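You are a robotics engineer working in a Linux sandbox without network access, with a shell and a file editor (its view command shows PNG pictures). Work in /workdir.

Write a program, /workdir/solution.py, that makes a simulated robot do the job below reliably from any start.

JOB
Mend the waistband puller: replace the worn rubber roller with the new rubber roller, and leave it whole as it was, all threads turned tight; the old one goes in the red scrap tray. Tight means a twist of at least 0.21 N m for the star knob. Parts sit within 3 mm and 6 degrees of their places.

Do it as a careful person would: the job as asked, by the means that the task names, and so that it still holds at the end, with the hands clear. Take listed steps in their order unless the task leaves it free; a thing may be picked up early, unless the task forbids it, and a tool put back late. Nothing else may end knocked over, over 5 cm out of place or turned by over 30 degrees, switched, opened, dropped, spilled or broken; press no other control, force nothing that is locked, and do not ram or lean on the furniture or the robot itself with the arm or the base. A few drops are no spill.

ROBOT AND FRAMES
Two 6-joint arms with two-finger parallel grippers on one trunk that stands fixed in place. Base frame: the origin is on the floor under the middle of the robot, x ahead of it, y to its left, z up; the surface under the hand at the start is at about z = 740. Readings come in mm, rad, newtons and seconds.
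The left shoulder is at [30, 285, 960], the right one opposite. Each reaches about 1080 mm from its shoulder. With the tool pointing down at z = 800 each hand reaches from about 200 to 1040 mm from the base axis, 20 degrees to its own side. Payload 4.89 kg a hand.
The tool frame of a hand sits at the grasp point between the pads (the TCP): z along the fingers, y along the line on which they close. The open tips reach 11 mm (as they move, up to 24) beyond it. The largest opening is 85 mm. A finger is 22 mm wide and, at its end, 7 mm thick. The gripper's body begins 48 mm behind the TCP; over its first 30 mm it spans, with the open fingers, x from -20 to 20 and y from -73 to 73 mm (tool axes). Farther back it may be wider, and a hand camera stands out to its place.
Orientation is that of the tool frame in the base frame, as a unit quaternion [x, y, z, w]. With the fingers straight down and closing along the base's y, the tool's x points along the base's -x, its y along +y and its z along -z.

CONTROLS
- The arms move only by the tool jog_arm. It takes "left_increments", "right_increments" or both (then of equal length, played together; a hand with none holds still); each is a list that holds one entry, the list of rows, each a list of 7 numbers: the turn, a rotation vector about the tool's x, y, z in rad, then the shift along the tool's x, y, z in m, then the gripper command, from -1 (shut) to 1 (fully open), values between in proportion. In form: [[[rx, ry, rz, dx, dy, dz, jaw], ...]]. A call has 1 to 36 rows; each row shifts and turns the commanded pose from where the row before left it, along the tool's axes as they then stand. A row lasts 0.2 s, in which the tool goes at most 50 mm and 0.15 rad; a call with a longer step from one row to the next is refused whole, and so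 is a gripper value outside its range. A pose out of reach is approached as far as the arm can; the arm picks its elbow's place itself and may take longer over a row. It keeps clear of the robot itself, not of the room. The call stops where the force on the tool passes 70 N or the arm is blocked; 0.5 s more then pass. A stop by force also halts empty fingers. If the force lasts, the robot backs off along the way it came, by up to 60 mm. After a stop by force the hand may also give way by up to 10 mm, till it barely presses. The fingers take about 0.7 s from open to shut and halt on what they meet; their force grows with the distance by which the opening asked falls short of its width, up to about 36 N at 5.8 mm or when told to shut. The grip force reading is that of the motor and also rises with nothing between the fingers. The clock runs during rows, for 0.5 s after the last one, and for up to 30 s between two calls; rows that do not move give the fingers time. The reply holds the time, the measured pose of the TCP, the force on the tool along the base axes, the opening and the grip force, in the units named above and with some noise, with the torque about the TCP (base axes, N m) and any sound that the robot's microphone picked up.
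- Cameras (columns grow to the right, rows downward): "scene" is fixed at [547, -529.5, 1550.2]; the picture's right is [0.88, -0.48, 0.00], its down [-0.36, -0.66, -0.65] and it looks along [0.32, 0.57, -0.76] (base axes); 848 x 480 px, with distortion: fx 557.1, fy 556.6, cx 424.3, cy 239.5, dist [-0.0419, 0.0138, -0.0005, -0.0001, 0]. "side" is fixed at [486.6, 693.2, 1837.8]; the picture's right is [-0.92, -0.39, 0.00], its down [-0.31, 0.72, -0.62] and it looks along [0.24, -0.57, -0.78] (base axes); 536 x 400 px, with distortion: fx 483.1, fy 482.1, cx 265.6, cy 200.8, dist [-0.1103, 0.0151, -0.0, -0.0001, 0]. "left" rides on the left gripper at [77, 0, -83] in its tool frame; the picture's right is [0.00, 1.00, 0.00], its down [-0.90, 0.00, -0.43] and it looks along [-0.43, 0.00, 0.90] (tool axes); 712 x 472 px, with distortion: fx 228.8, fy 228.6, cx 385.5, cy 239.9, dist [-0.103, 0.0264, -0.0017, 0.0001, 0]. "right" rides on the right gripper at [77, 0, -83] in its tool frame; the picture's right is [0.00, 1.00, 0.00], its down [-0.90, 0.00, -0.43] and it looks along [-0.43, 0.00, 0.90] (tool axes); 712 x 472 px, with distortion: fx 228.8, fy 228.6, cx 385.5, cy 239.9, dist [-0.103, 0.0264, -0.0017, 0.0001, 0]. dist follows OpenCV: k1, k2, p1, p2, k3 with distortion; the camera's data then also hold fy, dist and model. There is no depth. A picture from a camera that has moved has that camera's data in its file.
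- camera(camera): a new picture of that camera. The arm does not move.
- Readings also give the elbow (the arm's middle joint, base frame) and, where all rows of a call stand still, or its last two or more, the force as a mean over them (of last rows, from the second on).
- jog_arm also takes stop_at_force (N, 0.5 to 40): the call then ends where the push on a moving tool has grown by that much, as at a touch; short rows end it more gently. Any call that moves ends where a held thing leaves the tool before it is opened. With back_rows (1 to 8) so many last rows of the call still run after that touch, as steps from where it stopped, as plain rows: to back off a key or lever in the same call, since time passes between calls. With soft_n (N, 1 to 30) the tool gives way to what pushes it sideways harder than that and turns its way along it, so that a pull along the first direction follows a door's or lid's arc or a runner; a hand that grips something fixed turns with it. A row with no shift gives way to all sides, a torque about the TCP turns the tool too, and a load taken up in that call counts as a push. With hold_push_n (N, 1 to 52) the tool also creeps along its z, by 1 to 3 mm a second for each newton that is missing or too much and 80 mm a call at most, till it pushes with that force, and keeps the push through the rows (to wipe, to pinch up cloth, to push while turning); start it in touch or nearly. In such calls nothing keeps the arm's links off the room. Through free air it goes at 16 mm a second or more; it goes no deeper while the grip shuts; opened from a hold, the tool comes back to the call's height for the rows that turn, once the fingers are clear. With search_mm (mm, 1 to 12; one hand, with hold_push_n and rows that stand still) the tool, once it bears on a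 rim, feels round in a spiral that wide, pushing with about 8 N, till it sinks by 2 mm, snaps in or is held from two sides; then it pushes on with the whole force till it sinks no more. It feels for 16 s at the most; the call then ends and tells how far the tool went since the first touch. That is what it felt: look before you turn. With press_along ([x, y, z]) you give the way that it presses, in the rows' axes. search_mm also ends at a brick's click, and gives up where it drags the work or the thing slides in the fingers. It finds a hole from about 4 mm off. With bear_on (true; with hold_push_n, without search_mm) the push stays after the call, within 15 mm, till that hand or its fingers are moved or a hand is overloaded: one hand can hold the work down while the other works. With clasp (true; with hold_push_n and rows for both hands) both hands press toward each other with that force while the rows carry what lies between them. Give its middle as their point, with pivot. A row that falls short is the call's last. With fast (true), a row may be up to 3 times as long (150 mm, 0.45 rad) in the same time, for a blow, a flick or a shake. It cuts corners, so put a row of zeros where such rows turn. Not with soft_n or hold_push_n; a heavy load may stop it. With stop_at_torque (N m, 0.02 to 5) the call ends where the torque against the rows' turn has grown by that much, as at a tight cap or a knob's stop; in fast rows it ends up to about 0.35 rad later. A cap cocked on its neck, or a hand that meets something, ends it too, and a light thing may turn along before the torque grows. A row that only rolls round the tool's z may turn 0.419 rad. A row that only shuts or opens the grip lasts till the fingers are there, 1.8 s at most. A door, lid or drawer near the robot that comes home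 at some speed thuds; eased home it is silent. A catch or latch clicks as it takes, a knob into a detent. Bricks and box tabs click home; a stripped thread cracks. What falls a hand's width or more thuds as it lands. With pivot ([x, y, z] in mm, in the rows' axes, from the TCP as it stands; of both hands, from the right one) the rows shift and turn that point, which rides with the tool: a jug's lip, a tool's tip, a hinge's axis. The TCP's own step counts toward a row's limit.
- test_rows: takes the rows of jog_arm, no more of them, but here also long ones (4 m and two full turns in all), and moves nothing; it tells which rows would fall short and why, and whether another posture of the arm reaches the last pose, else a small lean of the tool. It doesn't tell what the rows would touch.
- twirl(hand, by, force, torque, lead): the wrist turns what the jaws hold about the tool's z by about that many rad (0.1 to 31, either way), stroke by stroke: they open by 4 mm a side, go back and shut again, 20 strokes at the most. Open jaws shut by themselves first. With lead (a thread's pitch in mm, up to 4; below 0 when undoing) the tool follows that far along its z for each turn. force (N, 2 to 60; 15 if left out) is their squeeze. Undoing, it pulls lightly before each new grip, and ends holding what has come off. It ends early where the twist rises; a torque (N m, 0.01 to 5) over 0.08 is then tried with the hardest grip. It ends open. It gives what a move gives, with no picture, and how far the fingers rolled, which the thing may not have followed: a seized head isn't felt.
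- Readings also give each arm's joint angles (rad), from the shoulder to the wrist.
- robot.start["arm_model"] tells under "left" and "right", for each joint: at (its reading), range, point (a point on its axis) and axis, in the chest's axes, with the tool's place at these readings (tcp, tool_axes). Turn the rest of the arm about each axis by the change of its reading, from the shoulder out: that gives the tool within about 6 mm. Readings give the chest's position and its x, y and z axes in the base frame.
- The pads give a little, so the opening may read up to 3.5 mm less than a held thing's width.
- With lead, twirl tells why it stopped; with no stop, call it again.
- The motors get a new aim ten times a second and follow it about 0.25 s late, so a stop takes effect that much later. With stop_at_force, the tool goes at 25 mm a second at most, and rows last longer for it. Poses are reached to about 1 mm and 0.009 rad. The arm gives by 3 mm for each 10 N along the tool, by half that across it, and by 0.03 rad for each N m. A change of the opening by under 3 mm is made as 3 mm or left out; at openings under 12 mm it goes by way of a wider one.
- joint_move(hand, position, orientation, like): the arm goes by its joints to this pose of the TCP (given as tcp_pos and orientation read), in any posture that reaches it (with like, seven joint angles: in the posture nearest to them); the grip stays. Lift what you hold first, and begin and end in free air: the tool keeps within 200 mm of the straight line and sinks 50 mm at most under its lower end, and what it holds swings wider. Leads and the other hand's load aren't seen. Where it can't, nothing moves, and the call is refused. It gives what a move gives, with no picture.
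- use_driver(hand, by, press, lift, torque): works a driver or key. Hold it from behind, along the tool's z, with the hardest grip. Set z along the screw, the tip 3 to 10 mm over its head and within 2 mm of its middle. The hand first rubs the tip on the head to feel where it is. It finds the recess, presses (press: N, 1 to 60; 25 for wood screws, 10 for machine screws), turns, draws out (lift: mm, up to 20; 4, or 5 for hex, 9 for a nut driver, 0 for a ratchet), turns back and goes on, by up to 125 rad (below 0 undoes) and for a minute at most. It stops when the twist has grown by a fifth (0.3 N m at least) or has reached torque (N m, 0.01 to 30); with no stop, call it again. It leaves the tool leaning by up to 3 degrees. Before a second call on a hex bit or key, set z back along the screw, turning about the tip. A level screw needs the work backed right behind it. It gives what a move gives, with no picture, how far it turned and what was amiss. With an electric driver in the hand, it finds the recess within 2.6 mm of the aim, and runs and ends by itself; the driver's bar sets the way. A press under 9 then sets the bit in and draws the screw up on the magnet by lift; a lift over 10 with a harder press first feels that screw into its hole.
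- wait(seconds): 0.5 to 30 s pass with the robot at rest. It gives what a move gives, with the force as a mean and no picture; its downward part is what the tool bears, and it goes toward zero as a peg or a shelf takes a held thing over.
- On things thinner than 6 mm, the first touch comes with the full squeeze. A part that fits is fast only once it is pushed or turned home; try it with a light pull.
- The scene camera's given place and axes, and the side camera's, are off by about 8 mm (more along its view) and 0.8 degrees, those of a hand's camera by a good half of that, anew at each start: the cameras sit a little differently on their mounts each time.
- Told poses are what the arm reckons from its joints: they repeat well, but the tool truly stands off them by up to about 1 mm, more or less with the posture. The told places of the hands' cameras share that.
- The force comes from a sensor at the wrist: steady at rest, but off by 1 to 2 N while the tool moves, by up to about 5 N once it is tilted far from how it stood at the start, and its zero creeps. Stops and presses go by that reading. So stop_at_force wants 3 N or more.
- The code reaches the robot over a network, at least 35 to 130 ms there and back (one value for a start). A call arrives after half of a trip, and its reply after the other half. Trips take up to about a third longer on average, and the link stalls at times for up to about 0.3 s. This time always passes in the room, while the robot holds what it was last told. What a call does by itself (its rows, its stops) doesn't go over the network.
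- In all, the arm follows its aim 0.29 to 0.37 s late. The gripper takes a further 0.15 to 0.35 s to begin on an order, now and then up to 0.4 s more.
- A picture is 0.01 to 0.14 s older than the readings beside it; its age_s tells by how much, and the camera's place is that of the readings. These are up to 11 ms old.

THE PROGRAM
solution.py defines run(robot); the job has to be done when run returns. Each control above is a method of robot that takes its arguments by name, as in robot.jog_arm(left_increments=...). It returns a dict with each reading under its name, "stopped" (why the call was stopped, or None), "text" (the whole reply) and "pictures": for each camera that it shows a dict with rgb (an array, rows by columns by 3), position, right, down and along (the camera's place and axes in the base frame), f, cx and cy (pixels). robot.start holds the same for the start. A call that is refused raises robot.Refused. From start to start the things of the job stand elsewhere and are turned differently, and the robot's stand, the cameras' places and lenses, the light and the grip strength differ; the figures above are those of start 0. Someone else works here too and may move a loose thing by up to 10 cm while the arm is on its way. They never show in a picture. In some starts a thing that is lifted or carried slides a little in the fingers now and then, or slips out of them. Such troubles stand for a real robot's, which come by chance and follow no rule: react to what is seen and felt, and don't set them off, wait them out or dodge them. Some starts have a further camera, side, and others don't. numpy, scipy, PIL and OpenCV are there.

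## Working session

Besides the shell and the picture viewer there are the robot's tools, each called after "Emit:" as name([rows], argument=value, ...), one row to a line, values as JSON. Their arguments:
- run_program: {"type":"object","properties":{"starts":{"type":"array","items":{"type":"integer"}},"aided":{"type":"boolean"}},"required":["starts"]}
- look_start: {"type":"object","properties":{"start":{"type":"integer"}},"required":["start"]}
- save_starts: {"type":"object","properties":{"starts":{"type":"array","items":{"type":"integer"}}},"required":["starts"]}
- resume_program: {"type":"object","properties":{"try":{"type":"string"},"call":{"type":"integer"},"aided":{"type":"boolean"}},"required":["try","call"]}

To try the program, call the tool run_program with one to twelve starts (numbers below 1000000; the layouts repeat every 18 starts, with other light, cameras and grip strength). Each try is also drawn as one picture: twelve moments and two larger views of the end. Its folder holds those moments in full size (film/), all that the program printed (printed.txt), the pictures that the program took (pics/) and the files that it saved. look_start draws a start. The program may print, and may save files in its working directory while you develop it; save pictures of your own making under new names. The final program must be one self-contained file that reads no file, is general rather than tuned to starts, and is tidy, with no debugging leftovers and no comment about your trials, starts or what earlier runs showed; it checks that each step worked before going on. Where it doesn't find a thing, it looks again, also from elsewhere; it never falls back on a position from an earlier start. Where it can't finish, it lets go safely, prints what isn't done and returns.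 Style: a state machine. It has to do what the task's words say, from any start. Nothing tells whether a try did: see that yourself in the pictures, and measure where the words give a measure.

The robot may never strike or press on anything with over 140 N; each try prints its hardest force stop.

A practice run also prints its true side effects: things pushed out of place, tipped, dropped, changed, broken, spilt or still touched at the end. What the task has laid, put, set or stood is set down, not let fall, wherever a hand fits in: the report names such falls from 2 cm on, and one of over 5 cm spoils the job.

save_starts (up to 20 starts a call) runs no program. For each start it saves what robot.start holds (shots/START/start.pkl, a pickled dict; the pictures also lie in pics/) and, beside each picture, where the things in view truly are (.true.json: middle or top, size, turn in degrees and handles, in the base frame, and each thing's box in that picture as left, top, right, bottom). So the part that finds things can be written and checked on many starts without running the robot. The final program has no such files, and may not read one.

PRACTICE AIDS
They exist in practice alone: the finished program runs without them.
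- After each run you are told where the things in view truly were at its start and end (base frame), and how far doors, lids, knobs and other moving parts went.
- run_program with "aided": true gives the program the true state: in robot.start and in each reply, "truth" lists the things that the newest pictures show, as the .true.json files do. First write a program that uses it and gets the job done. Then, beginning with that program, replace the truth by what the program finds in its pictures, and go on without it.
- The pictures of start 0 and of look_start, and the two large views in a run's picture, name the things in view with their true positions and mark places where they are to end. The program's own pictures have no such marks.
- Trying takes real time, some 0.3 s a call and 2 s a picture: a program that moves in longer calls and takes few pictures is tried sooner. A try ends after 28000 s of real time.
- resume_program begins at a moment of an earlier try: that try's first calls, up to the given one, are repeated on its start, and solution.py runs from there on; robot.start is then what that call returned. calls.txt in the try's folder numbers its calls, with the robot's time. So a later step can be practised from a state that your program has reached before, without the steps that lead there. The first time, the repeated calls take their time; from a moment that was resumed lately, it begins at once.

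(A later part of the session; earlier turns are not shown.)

```bash
cd /workdir && ls && wc -l src/*.py solution.py && cat build.sh && cat src/10_head.py src/20_shapes.py
```

```text
build.sh
data
dev
pics
runs
shots
solution.py
src
start0
v
   134 src/10_head.py
   120 src/20_shapes.py
   331 src/30_vision.py
   159 src/40_arm.py
   309 src/50_bench.py
   449 src/60_job.py
  1596 solution.py
  3098 total
#!/bin/bash
# build.sh [dev]
cd /workdir
cat src/*.py > solution.py
if [ "$1" = dev ]; then
  echo; python3 - >> solution.py <<'P'
import re
s=open('/workdir/src/60_job.py').read()
defs=set(re.findall(r'    def (\w+)\(self\):',s))
st=sorted(n for n in defs if re.search(r'(return|else|state =) self\.%s\b(?![(.])'%n,s))
print('\n_STATES =',st)
P
  cat dev/hook.py >> solution.py
  [ -n "$2" ] && cat $2 >> solution.py
fi
python3 -c "import solution; print(getattr(solution,'_STATES',''))"; wc -l solution.py
"""Mend the waistband puller: swap its worn rubber roller for the new one.

The puller is taken apart from the top (two star knobs, bearing plate, nylon gear, worn roller)
and put together again in the reverse order. Every part goes through the same states:

    plan -> approach -> grip -> [unscrew] -> lift -> carry -> put -> [screw] -> verify

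A state that finds something amiss raises Trouble; the machine then frees the hand, searches for
the part and plans anew. Lengths are in mm, angles in rad, forces in N, all in the base frame.
"""
from dataclasses import dataclass, replace
from functools import cache, cached_property
from itertools import product

import cv2
import numpy as np
from scipy.optimize import least_squares
from scipy.spatial.transform import Rotation

UP = np.array([0.0, 0.0, 1.0])
TABLE_GUESS = 740.0

# The puller: distances from its middle along the plate, and heights over the table.
SHAFT_AT, STUD_AT = 23.5, 77.0
BASE_TOP, ROLLER_TOP, POST_TOP, PLATE_TOP, KNOB_TOP = 24.0, 60.0, 73.0, 83.0, 102.0
SHAFT_TOP, STUD_TOP = 83.5, 93.0
THREAD_PITCH, THREAD_TURNS = 1.0, 6.0
TIGHTEN_TO = 0.32  # N m, half as much again as counts as tight

TRAVEL_HEIGHT = 142.0  # of the TCP over the table, so that a held part clears the knobs


class Trouble(Exception):
    """A step did not work out as it should."""


def turn(vector):
    return Rotation.from_rotvec(vector).as_matrix()


def about_z(angle):
    c, s = np.cos(angle), np.sin(angle)
    return np.array([[c, -s, 0.0], [s, c, 0.0], [0.0, 0.0, 1.0]])


def about_y(angle):
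    c, s = np.cos(angle), np.sin(angle)
    return np.array([[c, 0.0, s], [0.0, 1.0, 0.0], [-s, 0.0, c]])


def wrap(angle, period=2 * np.pi):
    return (angle + period / 2) % period - period / 2


def heading(vector):
    return float(np.arctan2(vector[1], vector[0]))


def apart(a, b):
    """The distance between two points as seen from above."""
    return float(np.hypot(a[0] - b[0], a[1] - b[1]))


@dataclass(frozen=True)
class Place:
    """Where a thing is: its middle and its axes (as columns)."""
    pos: np.ndarray
    axes: np.ndarray

    @staticmethod
    def level(pos, yaw):
        return Place(np.array(pos, float), about_z(yaw))

    @property
    def yaw(self):
        return wrap(heading(self.axes[:, 1]) - np.pi / 2)

    @property
    def lean(self):
        return float(np.arccos(np.clip(self.axes[2, 2], -1, 1)))

    @property
    def is_lying(self):
        return abs(self.axes[2, 2]) < 0.5

    def points(self, local):
        return self.pos + np.asarray(local, float) @ self.axes.T

    def then(self, local):
        """The place that is given relative to this one."""
        return Place(self.points(local.pos), self.axes @ local.axes)

    def shifted(self, shift):
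        return Place(self.pos + shift, self.axes)

    def spun_like(self, other, period):
        """The same place, turned about its own z by whole periods so as to be most like the other."""
        if not period:
            return self
        spin = heading(other.axes[:, 0] @ self.axes)
        return Place(self.pos, self.axes @ about_z(spin - wrap(spin, period)))

    def local(self, other):
        """The other place, relative to this one."""
        return Place((other.pos - self.pos) @ self.axes, self.axes.T @ other.axes)


@dataclass(frozen=True)
class Pose:
    """A hand pose with a level closing line. The camera faces yaw; the fingers lean that way by tilt."""
    pos: np.ndarray
    yaw: float = 0.0
    tilt: float = 0.0

    @property
    def place(self):
        return Place(self.pos, about_z(self.yaw) @ about_y(np.pi - self.tilt))

    def shifted(self, shift):
        return replace(self, pos=self.pos + shift)

    def at_height(self, z):
        return self.shifted(UP * (z - self.pos[2]))

    def is_over(self, other):
        """Whether this pose is much like the other, but for its height."""
        return (apart(self.pos, other.pos) < 12 and abs(wrap(self.yaw - other.yaw)) < 0.3
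                and abs(self.tilt - other.tilt) < 0.1)

    def toward(self, other, share):
        return Pose(self.pos + share * (other.pos - self.pos), self.yaw + share * (other.yaw - self.yaw),
                    self.tilt + share * (other.tilt - self.tilt))


# ------------------------------------------------------------------------------------------ shapes

def ring(radius, count=36):
    angles = np.arange(count) * 2 * np.pi / count
    return radius * np.c_[np.cos(angles), np.sin(angles)]


def oblong(length, width, corner):
    arcs = ring(corner, 16)
    return np.vstack([arcs + (sx * (length / 2 - corner), sy * (width / 2 - corner))
                      for sx in (-1, 1) for sy in (-1, 1)])


def prism(outline, low, high):
    return np.vstack([np.c_[outline, np.full(len(outline), z)] for z in (low, high)])


def box(xs, ys, zs):
    return np.array([(x, y, z) for x in xs for y in ys for z in zs], float)


def spokes(count, root, root_width, tip, tip_width, low, high):
    """A star with an even count of points, as bars through its middle."""
    bar = np.array([(sx * r, sy * w / 2) for r, w in ((root, root_width), (tip, tip_width))
                    for sx in (-1, 1) for sy in (-1, 1)])
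    return [prism(bar, low, high) @ about_z(k * 2 * np.pi / count).T for k in range(count // 2)]


@dataclass(frozen=True, eq=False)
class Kind:
    """A sort of thing. Its own frame lies in its middle, with z up and x along its length."""
    colour: str
    length: float
    width: float
    height: float
    pieces: list             # convex bodies that make up its outline
    holes: tuple = ()        # (x, radius) of the discs on its faces that are not of its colour
    period: float = 0.0      # the turn about z after which it looks the same; 0 if it is round
    tips_over: float = 0.0   # how far over its foot the fingertips end when they grip it

    @property
    def can_lie(self):
        """Whether it stays on its side."""
        return self.height > self.width / 2

    @cached_property
    def corners(self):
        return np.vstack(self.pieces)


KNOB = Kind("black", 31, 31, 19, [prism(ring(11.5), -3.5, 9.5), prism(ring(7.5), -9.5, -3.5)]
            + spokes(6, 10, 8.5, 15.4, 3.75, -3.5, 9.5), period=np.pi / 3, tips_over=3)
PLATE = Kind("teal", 182, 32, 10, [prism(oblong(182, 32, 8), -5, 5)], period=np.pi, tips_over=1.8,
             holes=((-STUD_AT, 3.8), (-SHAFT_AT, 5.5), (SHAFT_AT, 5.5), (STUD_AT, 3.8)))
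GEAR = Kind("white", 46, 46, 12, [prism(ring(20.5), -6, 6)] + spokes(22, 20, 3.6, 23, 2, -6, 6),
            holes=((0, 5.3),), period=np.pi / 11, tips_over=2)
WORN = Kind("black", 46, 46, 36, [prism(ring(23), -18, 18)], holes=((0, 12),), tips_over=7)
NEW = replace(WORN, colour="orange")
TRAY = Kind("red", 150, 120, 30, [prism(oblong(149, 119, 5), -15, 14.5)], period=np.pi)
TRAY_FLOOR = 4.0

# The instruction card leans back; its frame lies at half its height over the middle of its front foot.
CARD_RUN, CARD_DEPTH = 134.0, 193.0
CARD = Kind("white", 420, 420, 265, [np.array([(CARD_RUN * up, side, 265 * (up - 0.5)) for up in np.linspace(0, 1, 12)
                                               for side in np.linspace(-210, 210, 15)])])

# What stays of the puller when it is stripped, in its frame: x points from the steel roller to the rubber one.
FRAME = [box((-95, 95), (-35, 35), (0, BASE_TOP)), box((-114, 114), (-12, 12), (0, 8)),
         prism(ring(23) - (SHAFT_AT, 0), BASE_TOP, POST_TOP),
         *[prism(ring(8) + (x, 0), BASE_TOP, POST_TOP) for x in (-STUD_AT, STUD_AT)],
         *[prism(ring(3) + (x, 0), POST_TOP, STUD_TOP) for x in (-STUD_AT, STUD_AT)],
         *[prism(ring(5) + (x, 0), BASE_TOP, SHAFT_TOP) for x in (-SHAFT_AT, SHAFT_AT)]]


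def tip_reach(opening):
    """How far the fingertips reach beyond the TCP; they swing on 57.5 mm links."""
    return np.sqrt(57.5 ** 2 - (opening / 2 - 5.5) ** 2) - 33


def finger_pieces(opening):
    """The two fingers and their links as convex bodies in the tool frame."""
    pad, tip = opening / 2, tip_reach(opening)
    one = [box((-11, 11), (pad, pad + 7), (tip - 38, tip)),
           box((-8, 8), (pad, pad + 10), (tip - 38, tip - 6)),
           np.vstack([box((-19, 19), (pad - 1, pad + 13), (tip - 40,)), box((-19, 19), (5, 21), (-85,))]),
           box((-14, 14), (pad, pad + 30), (tip - 58, tip - 44)),
           np.vstack([box((-14, 14), (pad + 19, pad + 32), (tip - 45,)), box((-14, 14), (25, 73), (-80,))])]
    return one + [piece * (1, -1, 1) for piece in one] + [box((-20, 20), (-25, 25), (-90, -50))]


@cache
def hand_points(opening):
    """Points on the hand's outside, in the tool frame, close enough together to check clearances."""
    pad, tip = opening / 2, tip_reach(opening)
    finger = np.vstack([box(np.linspace(-11, 11, 5), (pad, pad + 7), (tip,)),
                        box((-11, 0, 11), (pad, pad + 10), np.arange(tip - 36, tip, 8)),
                        box((-19, -10, 0, 10, 19), np.linspace(pad, pad + 32, 5), (tip - 42,)),
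                        box((-20, -7, 7, 20), np.arange(3, 74, 10), (-48,)),
                        box((-20, 20), np.arange(3, 74, 10), (-62, -76))])
    wrist = [np.c_[ring(radius, 24), np.full(24, z)] for radius, z in ((40, -88), (42, -140), (60, -200), (60, -290))]
    camera = box(np.arange(45, 106, 6), np.arange(-15, 16, 6), (-77,))
    connector = box((-60, -50, -40), (-16, -8, 0, 8, 16), (-78,))
    return np.vstack([finger, finger * (1, -1, 1), *wrist, camera, connector])


def column(place, length, width, top, corner=0.0, shift=(0, 0)):
    """An obstacle that stands on the table, with a rounded oblong for its footprint."""
    return (*place.points((*shift, 0))[:2], place.yaw, length / 2 - corner, width / 2 - corner, corner, top)


def clearance(points, columns):
    """The least room between the points and the columns; a millimetre above one counts as six beside it."""
    x, y, yaw, half_length, half_width, corner, top = np.array(columns).T
    dx, dy = points[:, :1] - x, points[:, 1:2] - y
    u = np.abs(dx * np.cos(yaw) + dy * np.sin(yaw)) - half_length
    v = np.abs(dy * np.cos(yaw) - dx * np.sin(yaw)) - half_width
    beside = np.hypot(np.maximum(u, 0), np.maximum(v, 0)) + np.minimum(np.maximum(u, v), 0) - corner
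    return float(np.maximum(beside, 6 * (points[:, 2:] - top)).min())
```

```bash
cd /workdir && cat src/30_vision.py
```

```text
# ------------------------------------------------------------------------------------------ vision

def ramp(values, none, full):
    return np.clip((values - none) / (full - none), 0, 1)


def sample(image, pixels):
    pixels = pixels.astype(np.float32)
    return cv2.remap(image, pixels[..., 0], pixels[..., 1], cv2.INTER_LINEAR, borderMode=cv2.BORDER_REPLICATE)


def shrunk(mask, pixels):
    return cv2.erode(mask.astype(np.uint8), np.ones((3, 3), np.uint8), iterations=pixels) > 0


def grown(mask, pixels):
    return ~shrunk(~mask, pixels)


def white_point(rgb):
    """The colour of the palest things in a picture."""
    smooth = cv2.GaussianBlur(rgb.astype(np.float32), (0, 0), 1)
    palest = smooth.min(axis=2)
    return np.median(smooth[palest >= np.percentile(palest, 99)], axis=0)


def camera_of(picture):
    return Place(np.array(picture["position"], float), np.array([picture[k] for k in ("right", "down", "along")]).T)


def nudged(place, change):
    return place.then(Place(change[:3], turn(change[3:])))


class View:
    """A hand camera's picture, rid of its distortion and colour cast, and where it was taken."""

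    def __init__(self, picture, arm):
        self.arm, self.told = arm, camera_of(picture)
        self.tool = self.told.then(arm.tool_from_camera)
        self.focus = np.array([picture["f"], picture.get("fy", picture["f"])])
        self.middle = np.array([picture["cx"], picture["cy"]])
        lens = np.array([[self.focus[0], 0, self.middle[0]], [0, self.focus[1], self.middle[1]], [0, 0, 1]])
        rgb = cv2.undistort(picture["rgb"], lens, np.array(picture.get("dist", np.zeros(5)), float))
        self.rgb = cv2.GaussianBlur((rgb / arm.white).astype(np.float32), (0, 0), 0.7)
        self.opening = arm.opening

        red, green, blue = np.moveaxis(self.rgb, 2, 0) + 0.02
        bright = self.rgb.max(axis=2)
        warmth, redness, yellowness = 1 - blue / red, 1 - green / red, (green - blue) / np.maximum(red - blue, 0.05)
        teal = ramp(red / green, 0.88, 0.76) * ramp(green, 0.08, 0.14) * ramp(abs(blue / green - 1.03), 0.3, 0.2)
        self.colours = {
            "teal": teal,
            "wood": ramp(warmth, 0.06, 0.12) * ramp(redness, 0.31, 0.25) * ramp(bright, 0.25, 0.4),
            "orange": ramp(redness, 0.23, 0.31) * ramp(yellowness, 0.2, 0.3) * ramp(red, 0.25, 0.4),
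            "red": ramp(redness, 0.26, 0.4) * ramp(yellowness, 0.3, 0.2) * ramp(red, 0.12, 0.22),
            "white": ramp(abs(warmth), 0.16, 0.09) * ramp(bright, 0.45, 0.6),
            "black": (1 - teal) * np.maximum(ramp(bright, 0.52, 0.36) * ramp(red - blue, 0.14, 0.08),
                                             ramp(bright, 0.7, 0.58) * ramp(red - blue, 0.04, 0.01))}

    @property
    def camera(self):
        return nudged(self.told, self.arm.mount)

    def project(self, points, camera=None):
        camera = camera or self.camera
        local = (points - camera.pos) @ camera.axes
        return self.middle + self.focus * local[:, :2] / np.maximum(local[:, 2:], 5.0)

    def on_level(self, pixels, z):
        """Where the rays of these pixels come down to that height."""
        camera = self.camera
        rays = np.c_[(pixels - self.middle) / self.focus, np.ones(len(pixels))] @ camera.axes.T
        return camera.pos + rays * (z - camera.pos[2]) / np.minimum(rays[:, 2:], -0.05)

    def hull(self, body, camera):
        """The corners of a convex body that make its outline, in their order round it."""
        ahead = np.flatnonzero((body - camera.pos) @ camera.axes[:, 2] > 5)
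        if len(ahead) < 3:
            return np.array([0])
        return ahead[cv2.convexHull(self.project(body[ahead], camera).astype(np.float32), returnPoints=False)[:, 0]]

    def mask(self, bodies):
        """The pixels that these convex bodies cover."""
        canvas, camera = np.zeros(self.rgb.shape[:2], np.uint8), self.camera
        for body in bodies:
            corners = self.project(body[self.hull(body, camera)], camera)
            cv2.fillConvexPoly(canvas, np.round(8 * corners).astype(np.int32), 1, shift=3)
        return canvas > 0

    def free(self, bodies=(), margin=2):
        """The pixels that neither the fingers nor these bodies cover."""
        fingers = [self.tool.points(piece) for piece in finger_pieces(self.opening)]
        free = ~grown(self.mask([*fingers, *bodies]), margin)
        free[:2] = free[-2:] = free[:, :2] = free[:, -2:] = False
        return free

    def rims(self, kind, place):
        """The rims of a thing's holes on the face that is turned to the camera, in its own frame."""
        z = np.copysign(kind.height / 2, place.local(self.camera).pos[2])
        return [np.c_[ring(radius, 24) + (x, 0), np.full(24, z)] for x, radius in kind.holes]

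    def outline(self, kind, place):
        """Points on the visible edges of a thing (in its own frame), and their outward normals in the picture."""
        camera, edges, hulls = self.camera, [], []
        for body in kind.pieces + self.rims(kind, place):
            order = self.hull(place.points(body), camera)
            corners = body[np.r_[order, order[0]]]
            pixels = self.project(place.points(corners), camera)
            steps = np.diff(pixels, axis=0)
            lengths = np.linalg.norm(steps, axis=1) + 1e-9
            normals = steps[:, ::-1] * (1, -1) / lengths[:, None]
            ends = np.r_[0, np.cumsum(np.minimum(lengths, 2 * np.linalg.norm(np.diff(corners, axis=0), axis=1) + 1e-9))]
            marks = np.linspace(0, ends[-1], int(np.clip(ends[-1] / 1.5, 4, 400)), endpoint=False)
            points = np.column_stack([np.interp(marks, ends, axis) for axis in corners.T])
            edges.append((points, normals[np.searchsorted(ends, marks, "right") - 1]))
            hulls.append((normals, np.sum(normals * pixels[:-1], axis=1)))
        count = len(kind.pieces)
        points, normals = map(np.vstack, zip(*edges[:count]))
        pixels = self.project(place.points(points), camera)
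        outside = np.all([(pixels @ sides.T - offsets).max(axis=1) > -0.2 for sides, offsets in hulls[:count]], axis=0)
        return (np.vstack([points[outside]] + [rim for rim, _ in edges[count:]]),
                np.vstack([normals[outside]] + [-inward for _, inward in edges[count:]]))

    def edges(self, kind, place, free, reach):
        """Pairs each point of a thing's outline with the edge of its colour that lies within reach of it."""
        points, normals = self.outline(kind, place)
        pixels = self.project(place.points(points))
        steps = np.arange(-reach - 2, reach + 2.1, 0.5)
        lines = pixels[:, None] + normals[:, None] * steps[:, None]
        rgb, colour = sample(self.rgb, lines), sample(self.colours[kind.colour], lines)
        seen = sample(free.astype(np.float32), lines) > 0.99
        slope = np.linalg.norm(rgb[:, 2:] - rgb[:, :-2], axis=2)
        before, here, after = slope[:, 2:-4], slope[:, 3:-3], slope[:, 4:-2]
        merit = (np.sqrt(here) * (here >= np.maximum(before, after)) * (here > 0.015) * seen[:, 4:-4]
                 * colour[:, :-8] * (1 - 0.6 * colour[:, 8:]) * np.exp(-0.5 * (steps[4:-4] / reach) ** 2))
        top = np.arange(len(points)), merit.argmax(axis=1)
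        peak = 0.25 * (before - after)[top] / np.minimum((before + after - 2 * here)[top], -1e-6)
        good = (merit[top] > 0.04) & seen[:, len(steps) // 2]
        targets = pixels + normals * (steps[4:-4][top[1]] + peak)[:, None]
        return points[good], normals[good], targets[good]

    def match(self, kind, place, free, unseen=0.0):
        """How well a thing at this place explains the picture: 1 if its colour fills its outline and ends there."""
        shape = self.mask([place.points(piece) for piece in kind.pieces])
        holes = grown(self.mask([place.points(rim) for rim in self.rims(kind, place)]), 1)
        inside, around = shrunk(shape, 1) & ~holes & free, grown(shape, 5) & ~grown(shape, 2) & free
        if min(inside.sum(), around.sum()) < 20:
            return unseen
        colour = self.colours[kind.colour]
        return float(colour[inside].mean() - colour[around].mean())

    def shows(self, kind, place, free):
        """What share of a thing's outline lies on free pixels, and what share of that lies on edges."""
        pixels = self.project(place.points(self.outline(kind, place)[0]))
        seen = sample(free.astype(np.float32), pixels[:, None]).sum()
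        points, _, targets = self.edges(kind, place, free, 2)
        close = np.linalg.norm(self.project(place.points(points)) - targets, axis=1) < 1.3
        return seen / len(pixels), close.sum() / max(seen, 1)


def fit(scene, guess, spread, reaches):
    """Adjusts the unknowns until the outlines lie on the edges in the pictures.

    scene(unknowns) lists (view, camera, kind, place, free pixels); spread tells how sure the guess is.
    Each outline may stand off its edges by a fraction of a pixel all round, as blur makes it do.
    """
    guess, spread = np.array(guess, float), np.array(spread, float)
    unknowns, count = guess, len(guess)
    for reach in reaches:
        pairs = []
        for view, camera, kind, place, free in scene(unknowns):
            pairs.append(view.edges(kind, view.camera.then(camera.local(place)), free, reach))

        def misses(scaled):
            found = [0.6 * scaled]
            for (view, camera, _, place, _), (points, normals, targets), blur in zip(
                    scene(guess + spread * scaled[:count]), pairs, 0.4 * scaled[count:]):
                miss = np.sum((view.project(place.points(points), camera) - targets) * normals, axis=1) + blur
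                found.append(0.25 * reach * np.arcsinh(miss / (0.2 * reach)) / (1 + abs(miss) / reach) ** 0.3)
            return np.concatenate(found)

        scaled = least_squares(misses, np.r_[(unknowns - guess) / spread, np.zeros(len(pairs))], max_nfev=8).x
        unknowns = guess + spread * scaled[:count]
    return unknowns


def refine(view, kind, place, free):
    """Fits a thing that rests near this place: it may have shifted and turned, but keeps its height and lean."""
    def moved(unknowns):
        return Place(place.pos + (*unknowns[:2], 0), about_z(unknowns[2]) @ place.axes)

    camera = view.camera
    wide = int(np.clip(0.2 * kind.width * view.focus[0] / np.linalg.norm(place.pos - camera.pos), 6, 16))
    found = moved(fit(lambda unknowns: [(view, camera, kind, moved(unknowns), free)],
                      np.zeros(3), (30, 30, 0.5), (wide, wide, 5, 3, 2)))
    seen, sharp = view.shows(kind, found, free)
    return view.match(kind, found, free) * min(seen / 0.55, 1.0) * min(0.4 + 0.75 * sharp, 1.0), found


def best(findings):
    return max(findings, key=lambda finding: finding[0], default=(0.0, None))


def blobs(view, colour, free, z):
    """Each patch of a colour, as the points on the level z that its pixels show."""
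    patches = grown(shrunk((view.colours[colour] > 0.5) & free, 1), 2)
    count, labels, stats, _ = cv2.connectedComponentsWithStats(patches.astype(np.uint8))
    largest = [k for k in 1 + np.argsort(-stats[1:, cv2.CC_STAT_AREA])[:12] if stats[k, cv2.CC_STAT_AREA] > 50]
    return [view.on_level(np.argwhere(labels == k)[:, ::-1], z) for k in largest]


def phases(kind, place):
    """The place, and turns of it that together try out how a thing's teeth or lobes may stand."""
    thirds = (0, 1, -1) if 0 < kind.period < np.pi else (0,)
    return [Place(place.pos, place.axes @ about_z(kind.period * k / 3)) for k in thirds]


def ways_to_rest(kind, yaw):
    """The ways in which a thing may lie on a level support, as places over the origin."""
    upright = Place.level(UP * kind.height / 2, 0)
    if kind.length > kind.width:
        return [Place.level(upright.pos, yaw + k * np.pi / 4) for k in range(4)]
    lying = [Place(UP * kind.width / 2, about_z(k * np.pi / 6) @ about_y(np.pi / 2)) for k in range(12)]
    if kind is KNOB:
        return phases(kind, upright) + phases(kind, Place(upright.pos, about_y(np.pi))) + lying
    return phases(kind, upright) + (lying[:6] if kind.can_lie else [])


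def find(view, kind, support, free):
    """Looks for a thing that rests on the level support. Returns how well it matches, and its place."""
    guesses = []
    for points in blobs(view, kind.colour, free, support + kind.height / 2):
        middle, (across, along), angle = cv2.minAreaRect(points[:, :2].astype(np.float32))
        if not 0.5 * kind.length < max(across, along) < 2 * kind.length + 3 * kind.height or not in_range(middle):
            continue
        pixel = view.project(points).mean(axis=0, keepdims=True)
        for rest in ways_to_rest(kind, np.radians(angle) + (across < along) * np.pi / 2):
            place = Place(view.on_level(pixel, support + rest.pos[2])[0], rest.axes)
            guesses.append((view.match(kind, place, free) - 0.1 * (place.lean > 1), place))
    guesses.sort(key=lambda guess: -guess[0])
    found = [refine(view, kind, place, free) for _, place in guesses[:5]]
    return best((match - 0.05 * (place.lean > 1), place) for match, place in found)


def find_card(view, table, free):
    """Looks for the card from the front: its foot is the near edge of a large white patch."""
    guesses = []
    for points in blobs(view, "white", free, table)[:3]:
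        for yaw in np.linspace(-0.7, 0.7, 15):
            depth, side, _ = (points @ about_z(yaw)).T
            foot = np.percentile(depth, 1)
            left, right = np.percentile(side[depth < foot + 60], (98, 2))
            for middle in (left - CARD.width / 2, (left + right) / 2, right + CARD.width / 2):
                place = Place.level(about_z(yaw) @ (foot, middle, table + CARD.height / 2), yaw)
                guesses.append((view.match(CARD, place, free) if in_range(place.pos) else 0.0, place))
    guesses.sort(key=lambda guess: -guess[0])
    return best(refine(view, CARD, place, free) for _, place in guesses[:5])


def in_range(point):
    return 300 < point[0] < 1300 and abs(point[1]) < 900


def calibrate(views, puller):
    """Works out how a hand's camera sits, and the puller's place, from views of it from several sides.

    Returns the puller's place, or None if the views do not agree.
    """
    def layout(unknowns):
        frame = Place.level(puller.pos + (*unknowns[:2], 0), puller.yaw + unknowns[2])
        knobs = [(KNOB, frame.then(Place.level((x, 0, KNOB_TOP - KNOB.height / 2), yaw)))
                 for x, yaw in zip((-STUD_AT, STUD_AT), unknowns[3:5])]
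        return frame, [(PLATE, frame.then(Place.level((0, 0, PLATE_TOP - PLATE.height / 2), 0))), *knobs]

    def misses(unknowns):
        points = layout(unknowns)[1][0][1].points(ends)
        return np.r_[unknowns / spread, np.ravel([view.project(points, nudged(view.told, unknowns[5:])) - pixels
                                                  for view, pixels in sightings])]

    def scene(unknowns):
        return [(view, nudged(view.told, unknowns[5:]), kind, place, free[kind])
                for view, free in zip(views, frees) for kind, place in layout(unknowns)[1]]

    arm, sightings = views[0].arm, []
    ends, spread = box((-STUD_AT, STUD_AT), (0,), (0,)), np.array([15, 15, 0.1, 0.5, 0.5, 5, 5, 5, 0.01, 0.01, 0.01])
    for view in views:
        match, plate = find(view, PLATE, puller.pos[2] + POST_TOP, view.free())
        if match > 0.2 and apart(plate.pos, puller.pos) < 45:
            plate = Place.level(plate.pos, puller.yaw + wrap(plate.yaw - puller.yaw, np.pi))
            sightings.append((view, view.project(plate.points(ends))))
    if len(sightings) < 4:
        return None
    found = least_squares(misses, np.zeros(11), x_scale=spread, loss="soft_l1", f_scale=2).x
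    for reaches in ((8, 6, 5), (4, 3), (2, 2)):
        arm.mount = found[5:]
        knobs = [place.points(piece) for _, place in layout(found)[1][1:] for piece in KNOB.pieces]
        frees = [{PLATE: view.free(knobs), KNOB: view.free()} for view in views]
        found = fit(scene, found, spread, reaches)
    arm.mount = found[5:]
    frame, (plate, *_) = layout(found)
    agreeing = sum(view.match(*plate, free[PLATE]) > 0.85 for view, free in zip(views, frees))
    return frame if agreeing >= max(4, len(views) - 1) else None


# How far a held part may be from where it is expected: forward, sideways and down, its swing and its spin.
SETTLED = (3, 0.5, 0.3, 0.003, 0.3)
SUNK = (0.3, 0.2, 5, 0.003, 0.3)
ASKEW = (5, 0.5, 4, 0.1, 0.3)


def fit_hold(view, kind, hold, spread, sinks=(0,)):
    """Fits a held part, starting from the likeliest of the depths by which it may have sunk between the pads.

    Returns the share of its outline that lies on edges, and its place in the tool frame.
    """
    def moved(start, unknowns):
        return Place(start.pos + unknowns[:3] @ ways, about_y(unknowns[3]) @ start.axes @ about_z(unknowns[4]))

    def fitted(start):
        found = moved(start, fit(lambda unknowns: [(view, camera, kind, view.tool.then(moved(start, unknowns)), free)],
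                                 np.zeros(5), spread, (12, 8, 5, 3, 2)))
        return view.shows(kind, view.tool.then(found), free)[1], found.spun_like(hold, kind.period)

    camera, free, down = view.camera, view.free(margin=3), -view.tool.axes[2]
    ways = np.array([np.cross((0, 1, 0), down), (0, 1, 0), down])
    starts = [start.shifted(down * sink) for sink in sinks for start in phases(kind, hold)]
    starts.sort(key=lambda start: -view.match(kind, view.tool.then(start), free))
    return best(map(fitted, starts[:3]))
```

```bash
cd /workdir && cat src/40_arm.py src/50_bench.py
```

```text
# -------------------------------------------------------------------------------------------- arms

class Arm:
    """One arm. It keeps track of the commanded pose, so that moves can be given in the base frame."""
    ROW_TIME = 0.2
    GIVE = np.array([0.15, 0.15, 0.3])  # mm for each N, along the tool's axes

    def __init__(self, robot, side):
        self.robot, self.side, self.sign = robot, side, 1 if side == "left" else -1
        self.reply = robot.start
        model = robot.start["arm_model"][side]
        points, across = np.array(model["point"]), np.array(model["axis"][1])
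        self.shoulder = points[0] + robot.start["chest position"]
        self.span = sum(np.linalg.norm(np.cross(points[b] - points[a], across)) for a, b in ((1, 3), (3, 4)))
        self.offset = (points[6] - points[0]) @ across
        self.wrist = abs((points[6] - points[5]) @ model["axis"][5])
        self.tool = (model["tcp"] - points[5]) @ model["tool_axes"][2]
        self.roll_limit = model["range"][6][1]
        self.home = Pose(np.array([500.0, 400.0 * self.sign, 1030.0]))
        self.aim, self.force_zero = self.place, self.read("force")
        self.jaw = self.jaw_now()
        self.tool_from_camera = camera_of(robot.start["pictures"][side]).local(self.place)
        self.mount = np.zeros(6)  # how its camera truly sits: a shift and a turn in the camera's axes
        self.white = None         # what white looks like to its camera

    def read(self, name):
        return np.array(self.reply[f"{self.side}_{name}"], float)

    @property
    def place(self):
        return Place(self.read("tcp_pos"), Rotation.from_quat(self.read("orientation")).as_matrix())

    @property
    def height(self):
        return self.read("tcp_pos")[2]

    @property
    def opening(self):
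        return float(self.read("opening"))

    def jaw_now(self):
        """The gripper command that keeps the fingers as they are."""
        return -1.0 if self.read("grip_force") > 5 else min(self.opening / 42.5 - 1, 1.0)

    @property
    def pose(self):
        """The commanded pose."""
        axes, yaw = self.aim.axes, self.aim.yaw
        return self.unwound(Pose(self.aim.pos, yaw, np.arctan2(axes[:, 2] @ about_z(yaw)[:, 0], -axes[2, 2])))

    def posture(self, pose):
        """The arm's heading, the length that it has to spare, and the wrist's roll at this pose."""
        back, _, fingers = pose.place.axes.T
        wrist = pose.pos - self.tool * fingers - self.shoulder
        swing = heading(wrist) - np.arcsin(self.offset / max(np.hypot(*wrist[:2]), abs(self.offset)))
        across = about_z(swing)[:, 1]
        link = np.cross(fingers, across)
        link /= np.linalg.norm(link)
        spare = self.span - np.linalg.norm(np.cross(wrist - self.wrist * link, across))
        return swing, spare, np.arctan2(np.cross(link, back) @ fingers, -link @ back)

    def unwound(self, pose):
        """The same pose, with the yaw counted as the wrist gets there."""
        swing = self.posture(pose)[0]
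        return replace(pose, yaw=swing + wrap(pose.yaw - swing))

    def spare(self, pose):
        """By how much the pose is within reach; below 0 if it is not."""
        _, spare, roll = self.posture(pose)
        on_its_side = self.sign * pose.pos[1] > -230
        return spare if on_its_side and abs(roll) < self.roll_limit - 0.12 else -1.0

    def look(self):
        picture = self.robot.camera(camera=self.side)["pictures"][self.side]
        if self.white is None:
            self.white = white_point(picture["rgb"])
        return View(picture, self)

    def play(self, places, still=2, **options):
        """Steps through the places, a row each. Returns why the robot stopped, if it did."""
        rows = []
        for place in places:
            step = self.aim.local(place)
            rows.append([*Rotation.from_matrix(step.axes).as_rotvec(), *(step.pos / 1000), self.jaw])
            self.aim = place
        rows += [[0, 0, 0, 0, 0, 0, self.jaw]] * still
        for first in range(0, len(rows), 36):
            chunk = np.array(rows[first:first + 36], float).tolist()
            self.reply = self.robot.jog_arm(**{f"{self.side}_increments": [chunk]}, **options)
            if self.reply["stopped"]:
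                self.take_aim()
                break
        return self.reply["stopped"]

    def take_aim(self):
        """Works out the commanded pose after a call in which the robot has changed it."""
        place, push = self.place, self.read("force") - self.force_zero
        give = self.GIVE * (push @ place.axes) if np.linalg.norm(push) > 3 else np.zeros(3)
        self.aim = Place(place.points(-give), place.axes)

    def go(self, pose, speed=160.0):
        """Moves straight through free air, easing in and out, and checks that the hand got there."""
        start, pose = self.pose, self.unwound(pose)
        angle = np.hypot(pose.yaw - start.yaw, pose.tilt - start.tilt)
        count = int(max(np.linalg.norm(pose.pos - start.pos) / (speed * self.ROW_TIME), angle / 0.13) * np.pi / 2) + 1
        shares = (1 - np.cos(np.pi * np.arange(1, count + 1) / count)) / 2
        path = [start.toward(pose, share).place for share in shares]
        for attempt in range(5):
            stopped = self.play(path)
            if stopped:
                raise Trouble(f"the {self.side} arm stopped on its way ({stopped})")
            miss = self.aim.local(self.place)
            twist = Rotation.from_matrix(miss.axes).as_rotvec()
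            if np.linalg.norm(miss.pos) < 1.3 and np.linalg.norm(twist) < 0.007:
                self.aim = self.aim.then(Place(0.3 * miss.pos, turn(0.3 * twist)))
                self.force_zero = self.read("force")
                return
            if attempt and (np.linalg.norm(miss.pos) > 20 or np.linalg.norm(twist) > 0.1):
                break
            if attempt:
                self.aim = self.place
            path = [pose.place]
        self.aim = self.place
        if np.linalg.norm(self.aim.pos - pose.pos) > 3:
            raise Trouble(f"the {self.side} arm falls short of its aim")

    def feel(self, height, force=5.0, speed=20.0):
        """Moves straight up or down until it is at that height or meets a force. Tells whether it met one."""
        start = self.aim
        rise = height - start.pos[2]
        count = int(abs(rise) / (speed * self.ROW_TIME)) + 1
        path = [Place(start.pos + UP * rise * (k + 1) / count, start.axes) for k in range(count)]
        stopped = self.play(path, stop_at_force=force)
        if stopped and "as was asked" not in stopped:
            raise Trouble(f"the {self.side} arm stopped on its way ({stopped})")
        if stopped:
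            self.aim = Place(np.r_[start.pos[:2], self.aim.pos[2]], start.axes)
        return bool(stopped)

    def set_opening(self, opening):
        """Opens the fingers that far; 0 shuts them with their whole force."""
        jaw = min(opening / 42.5 - 1, 1.0)
        if abs(jaw - self.jaw) > 0.01:
            self.jaw = jaw
            self.play([], still=3)

    def find_hole(self, push, width):
        """Presses a held part down on the top of its pin and feels round until it slides on."""
        self.play([], still=3, hold_push_n=push, search_mm=width, press_along=(-self.aim.axes[2]).tolist())
        self.take_aim()

    def twirl(self, **options):
        """Turns what is between the fingers. Returns by how much, and why it stopped."""
        self.reply = self.robot.twirl(hand=self.side, **options)
        self.aim = self.place
        self.jaw = self.jaw_now()
        return abs(float(self.reply.get("fingers rolled", 0))), self.reply["stopped"] or ""


# ---------------------------------------------------------------------------- what is on the table

@dataclass(eq=False)
class Thing:
    name: str
    kind: Kind
    where: str = "lost"    # "seat", "table", "tray", "hand" or "lost"
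    place: Place = None    # where it was last known to be
    seat: Place = None     # its place in the puller
    pin_top: float = 0.0   # the height of the top of the pin that it goes onto
    gauge: Arm = None      # the arm that has felt out its seat
    fitted: bool = False   # it is back in its seat, and that is checked


class Bench:
    """What is known about the things on the table."""

    def __init__(self):
        self.table = TABLE_GUESS
        self.puller = self.card = None
        self.tray = Thing("scrap tray", TRAY)
        self.worn, self.new = Thing("worn roller", WORN), Thing("new roller", NEW)
        self.gear, self.plate = Thing("nylon gear", GEAR), Thing("bearing plate", PLATE)
        self.knobs = [Thing("first star knob", KNOB), Thing("second star knob", KNOB)]
        self.things = [self.tray, self.worn, self.new, self.gear, self.plate, *self.knobs]
        self.overviews = []  # views of the whole table, from the first look round
        self.blocked = []    # places where setting down met with something

    def set_puller(self, puller):
        """Takes the puller to stand there, with its old parts in it."""
        self.puller = puller
        seats = {self.worn: (SHAFT_AT, BASE_TOP, SHAFT_TOP), self.new: (SHAFT_AT, BASE_TOP, SHAFT_TOP),
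                 self.gear: (SHAFT_AT, ROLLER_TOP, SHAFT_TOP), self.plate: (0, POST_TOP, STUD_TOP),
                 self.knobs[0]: (-STUD_AT, PLATE_TOP, STUD_TOP), self.knobs[1]: (STUD_AT, PLATE_TOP, STUD_TOP)}
        for part, (along, foot, pin_top) in seats.items():
            part.seat = puller.then(Place.level((along, 0, foot + part.kind.height / 2), 0))
            part.pin_top = puller.pos[2] + pin_top
            if part is not self.new:
                part.where, part.place = "seat", part.seat

    def orient_puller(self, views):
        """The rubber roller is at the end with the pale gear; the steel roller's gear is black."""
        def paleness(along):
            gear = self.puller.points(prism(ring(22) + (along, 0), ROLLER_TOP + 2, POST_TOP - 2))
            return np.vstack([view.rgb[view.mask([gear]) & view.free(self.solids([self.plate]))]
                              for view in views]).mean()

        if paleness(SHAFT_AT) < paleness(-SHAFT_AT):
            self.set_puller(Place.level(self.puller.pos, self.puller.yaw + np.pi))

    def refit_card(self, views):
        def moved(unknowns):
            return Place.level((*unknowns[:2], self.table + CARD.height / 2), unknowns[2])

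        def scene(unknowns):
            return [(view, view.camera, CARD, moved(unknowns), free) for view, free in zip(views, frees)]

        frees = [view.free(self.solids(self.others()) + self.frame()) for view in views]
        self.card = moved(fit(scene, (*self.card.pos[:2], self.card.yaw), (20, 20, 0.1), (16, 12, 8, 5, 3)))

    def others(self, *but):
        return [thing for thing in self.things if thing.where != "lost" and thing not in but]

    def unfitted(self):
        """The parts that have yet to go in, from the bottom up."""
        return [part for part in (self.new, self.gear, self.plate, *self.knobs) if not part.fitted]

    def frame(self):
        return [self.puller.points(piece) for piece in FRAME]

    @staticmethod
    def solids(things):
        return [thing.place.points(thing.kind.corners) for thing in things]

    def free_pixels(self, view, thing, where):
        """The pixels of a view in which nothing else can hide the thing, or be taken for it."""
        bodies = self.solids(self.others(thing, self.tray if where == "tray" else None)) + self.frame()
        if where == "seat":
            foot = thing.seat.pos[2] - thing.kind.height / 2
            return view.free(body for body in bodies if body[:, 2].max() > foot + 12)
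        return view.free(bodies + ([self.card.points(CARD.corners)] if self.card else []))

    def in_tray(self, place):
        if self.tray.where == "lost":
            return False
        x, y, _ = np.abs(self.tray.place.local(place).pos)
        return x < TRAY.length / 2 - 12 and y < TRAY.width / 2 - 12

    def support(self, where):
        return self.table + (TRAY_FLOOR if where == "tray" else 0.0)

    def resting(self, thing, where):
        """How a thing that was let go on the table or in the tray comes to rest."""
        place, quarter = thing.place, np.pi / 2
        yaw = place.yaw
        tilt = quarter * round(np.arctan2(place.axes[:, 2] @ about_z(yaw)[:, 0], place.axes[2, 2]) / quarter)
        rest = Place(place.pos, about_z(yaw) @ about_y(tilt))
        tall = thing.kind.width if rest.is_lying else thing.kind.height
        return rest.shifted(UP * (self.support(where) + tall / 2 - place.pos[2]))

    @staticmethod
    def note(thing, where, place):
        """Notes where a thing is. Of turns that look the same, it takes the one nearest to the last."""
        thing.where, thing.place = where, place.spun_like(thing.place or place, thing.kind.period)

    def confirm(self, thing, view, where, place):
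        """Checks that a thing is near that place, and notes where exactly."""
        free = self.free_pixels(view, thing, where)
        match, found = best(refine(view, thing.kind, start, free) for start in phases(thing.kind, place))
        least, leeway = (0.45, 6) if where == "seat" else (0.7, 40)
        if match < least or apart(found.pos, place.pos) > leeway:
            return False
        self.note(thing, where, found)
        return True

    def spot(self, thing, views):
        """Searches views for a thing: on the table, in the tray and on its pin. Notes where it is."""
        for where in ("table", "tray"):
            match, place = best(find(view, thing.kind, self.support(where), self.free_pixels(view, thing, where))
                                for view in views)
            if match > 0.7 and (thing is self.tray or self.in_tray(place) == (where == "tray")):
                self.note(thing, where, place)
                return True
            if thing is self.tray:
                return False
        return any(self.confirm(thing, view, "seat", thing.seat) for view in views)

    def notice(self, view, but):
        """Follows up loose things that are no longer where this view should show them. Tells whether there were any."""
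        gone = []
        for thing in self.others(but):
            if thing.where == "table":
                free = self.free_pixels(view, thing, "table")
                in_sight = view.shows(thing.kind, thing.place, free)[0] > 0.8
                if in_sight and view.match(thing.kind, thing.place, free, unseen=1.0) < 0.35:
                    gone.append(thing)
        for thing in gone:
            thing.where = "lost"
            self.spot(thing, [view])
        return bool(gone)

    def obstacles(self, but=None):
        """Everything but that thing, as columns."""
        puller, table = self.puller, self.table
        columns = [column(puller, 190, 70, table + BASE_TOP), column(puller, 228, 24, table + 8),
                   column(puller, 46, 46, table + POST_TOP, 23, (-SHAFT_AT, 0))]
        for sign in (-1, 1):
            columns += [column(puller, 16, 16, table + STUD_TOP, 8, (sign * STUD_AT, 0)),
                        column(puller, 16, 16, table + SHAFT_TOP, 8, (sign * SHAFT_AT, 0))]
        for thing in self.others(but):
            kind, place = thing.kind, thing.place
            top = place.points(kind.corners)[:, 2].max()
            if thing is self.tray:
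                for sign in (-1, 1):
                    columns += [column(place, kind.length, 8, top, 0, (0, sign * (kind.width / 2 - 4))),
                                column(place, 8, kind.width, top, 0, (sign * (kind.length / 2 - 4), 0))]
            elif place.is_lying:
                columns.append(column(place, kind.height, kind.width, top))
            elif thing.where != "hand":
                columns.append(column(place, kind.length, kind.width, top, 8 if kind is PLATE else kind.width / 2))
        if self.card:
            for step in np.arange(0, 1, 0.05):
                front, top = CARD_RUN * step - 3, table + CARD.height * (step + 0.05)
                columns.append(column(self.card, CARD_DEPTH - front, CARD.width + 8, top,
                                      shift=((CARD_DEPTH + front) / 2, 0)))
        return columns

    def is_bare(self, points):
        """Whether the first look round showed nothing but table at these points."""
        return any(sample(view.colours["wood"], view.project(points)[:, None]).mean() > 0.9 for view in self.overviews)


# ---------------------------------------------------------------------------------------- planning

TILTS = (0, 0.14, -0.14, 0.26, -0.26, 0.38, -0.38, 0.52, -0.52, 0.66, -0.66, 0.78, -0.78, -0.9)


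@dataclass(frozen=True)
class Grip:
    arm: Arm
    yaw: float
    tilt: float
    opening: float

    def pose(self, thing):
        """The pose in which the pads lie on the thing's middle, with the tips just clear of what it stands on."""
        kind = thing.kind
        tall = kind.width if thing.place.is_lying else kind.height
        room = tall / 2 - kind.tips_over - 11 * abs(np.sin(self.tilt))
        depth = max(room / np.cos(self.tilt), 2.0)
        pose = Pose(thing.place.pos + UP * (depth * np.cos(self.tilt) - room), self.yaw, self.tilt)
        return pose.shifted((depth - tip_reach(kind.width)) * pose.place.axes[:, 2])


def right_way_up(kind, hold):
    """Where a held part's two faces are alike, the one nearer the wrist counts as its top."""
    return hold if kind is KNOB or hold.axes[2, 2] < 0 else Place(hold.pos, hold.axes @ about_y(np.pi))


class Planner:
    """Chooses the arm, the grip and the place for moving one part."""

    def __init__(self, bench, arms, part):
        self.bench, self.arms, self.part, self.kind = bench, arms, part, part.kind
        self.columns = bench.obstacles(part)
        self.round_yaws = bench.puller.yaw + np.arange(24) * np.pi / 12

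    def effort(self, arm, pose, opening):
        """How awkward it is to come down into that pose; infinite if there is no room or no reach."""
        spare = min(arm.spare(pose), arm.spare(pose.at_height(self.bench.table + TRAVEL_HEIGHT)))
        if spare < 4 or abs(pose.tilt) > 1.05:
            return np.inf
        points = pose.place.points(np.vstack([hand_points(opening), hand_points(self.kind.width)]))
        room = clearance(points, self.columns)
        if room < 3 or points[:, 2].min() < self.bench.table + 0.5:
            return np.inf
        return (6 * abs(pose.tilt) + 1.5 * max(1 - room / 12, 0) + 0.6 * max(1 - spare / 25, 0)
                + 0.2 * abs(arm.posture(pose)[2]))

    def grips(self, active):
        """The ways to take hold of the part, easiest first."""
        part, kind, seated = self.part, self.kind, self.part.where == "seat"
        yaws = part.place.yaw + np.array([0, np.pi]) if kind is PLATE or part.place.is_lying else self.round_yaws
        tilts = TILTS[:1] if seated and kind is KNOB else TILTS[:7] if seated or kind.height < 15 else TILTS
        options = []
        for arm, yaw, tilt, (margin, penalty) in product(self.arms, yaws, tilts, ((18, 0.0), (9, 0.8))):
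            grip = Grip(arm, yaw, tilt, kind.width + margin)
            effort = self.effort(arm, grip.pose(part), grip.opening)
            options.append((effort + penalty + 0.3 * (arm is not active), grip))
        return sorted((option for option in options if option[0] < np.inf), key=lambda option: option[0])

    @cached_property
    def parking(self):
        """Places on the bare table, clear of the rest and in reach of both arms, best first."""
        bench, kind = self.bench, self.kind
        rim = np.vstack([prism(oblong(kind.length, kind.width, kind.width / 2), 0, 0),
                         box(np.linspace(-0.4, 0.4, 9) * kind.length, (-kind.width / 2, kind.width / 2), (0,))])
        yaws = (bench.puller.yaw, bench.puller.yaw + np.pi / 2) if kind is PLATE else (0.0,)
        places = []
        for x, y, yaw in product(range(560, 860, 20), range(-220, 221, 20), yaws):
            place = Place.level((x, y, bench.table), yaw)
            if (min(arm.spare(Pose(place.pos + UP * TRAVEL_HEIGHT)) for arm in self.arms) < 25 or bench.in_tray(place)
                    or any(apart(place.pos, point) < 60 for point in bench.blocked)):
                continue
            room = clearance(place.points(rim), self.columns)
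            if room > 25 and bench.is_bare(place.points(1.2 * rim)):
                twist = abs(wrap(yaw - self.part.place.yaw, np.pi)) if kind is PLATE else 0.0
                way = apart(place.pos, self.part.place.pos)
                places.append((way / 100 + 0.08 * max(55 - room, 0) + 0.5 * twist, place))
        return sorted(places, key=lambda option: option[0])[:6]

    def targets(self, goal):
        """The places for the part's foot that would do for that goal, each with its drawback."""
        if goal == "seat":
            thread = THREAD_TURNS * THREAD_PITCH if self.kind is KNOB else 0.0
            return [(0.0, self.part.seat.shifted(UP * (thread - self.kind.height / 2)))]
        if goal == "tray":
            floor = self.bench.tray.place.shifted(UP * (TRAY_FLOOR - TRAY.height / 2))
            return [(np.hypot(x, y) / 25, Place(floor.points((x, y, 0)), floor.axes))
                    for x in (-24, 0, 24) for y in (-10, 0, 10)]
        return self.parking

    def is_keyed(self, goal):
        """Whether it matters how the part is turned at that goal."""
        return self.kind is PLATE or (self.kind is GEAR and goal == "seat")

    def put(self, arm, hold, opening, goal):
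        """The easiest way to bring the held part to its goal: the effort, and the hand's pose there.

        The part is to stand level. Where the wrist cannot bring that about, it may be laid on its side.
        """
        level = np.arctan2(-hold.axes[0, 2], -hold.axes[2, 2])
        if goal == "seat":
            other_arm = self.part.gauge not in (arm, None)
            tilts = [(1.5 * other_arm + 20 * max(abs(level) - 0.15, 0), level)] if abs(level) < 0.4 else []
        else:
            tilts = [(0.0, level)] + [(12.0, wrap(level + side * np.pi / 2)) for side in (-1, 1) if self.kind.can_lie]
        options = [(np.inf, None)]
        for (penalty, tilt), (drawback, foot) in product(tilts, self.targets(goal)):
            hand = Pose(np.zeros(3), 0.0, tilt).place
            part = hand.then(hold)
            lowest = part.points(self.kind.corners)[:, 2].min()
            if goal != "seat":
                lowest = min(lowest, hand.points(hand_points(self.kind.width))[:, 2].min() - 1)
            if self.is_keyed(goal):
                yaws = foot.yaw - part.yaw + np.arange(0, 6.2, self.kind.period)
            else:
                yaws = self.round_yaws[::2]
            for yaw in yaws:
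                pose = Pose(foot.pos - about_z(yaw) @ (*part.pos[:2], lowest), yaw, tilt)
                turned = 6.0 * (goal == "seat" and self.is_keyed(goal) and yaw != yaws[0])
                options.append((self.effort(arm, pose, opening) + penalty + drawback + turned, pose))
        return min(options, key=lambda option: option[0])

    def grip_for(self, goal, active):
        """The grip that makes the whole move easiest, if there is one."""
        chosen, least, known = None, np.inf, {}
        for effort, grip in self.grips(active):
            if effort >= least:
                break
            like = grip if self.is_keyed(goal) or self.part.place.is_lying else replace(grip, yaw=0.0)
            if like not in known:
                hold = right_way_up(self.kind, grip.pose(self.part).place.local(self.part.place))
                known[like] = self.put(grip.arm, hold, grip.opening, goal)[0]
            if effort + known[like] < least:
                chosen, least = grip, effort + known[like]
        return chosen
```

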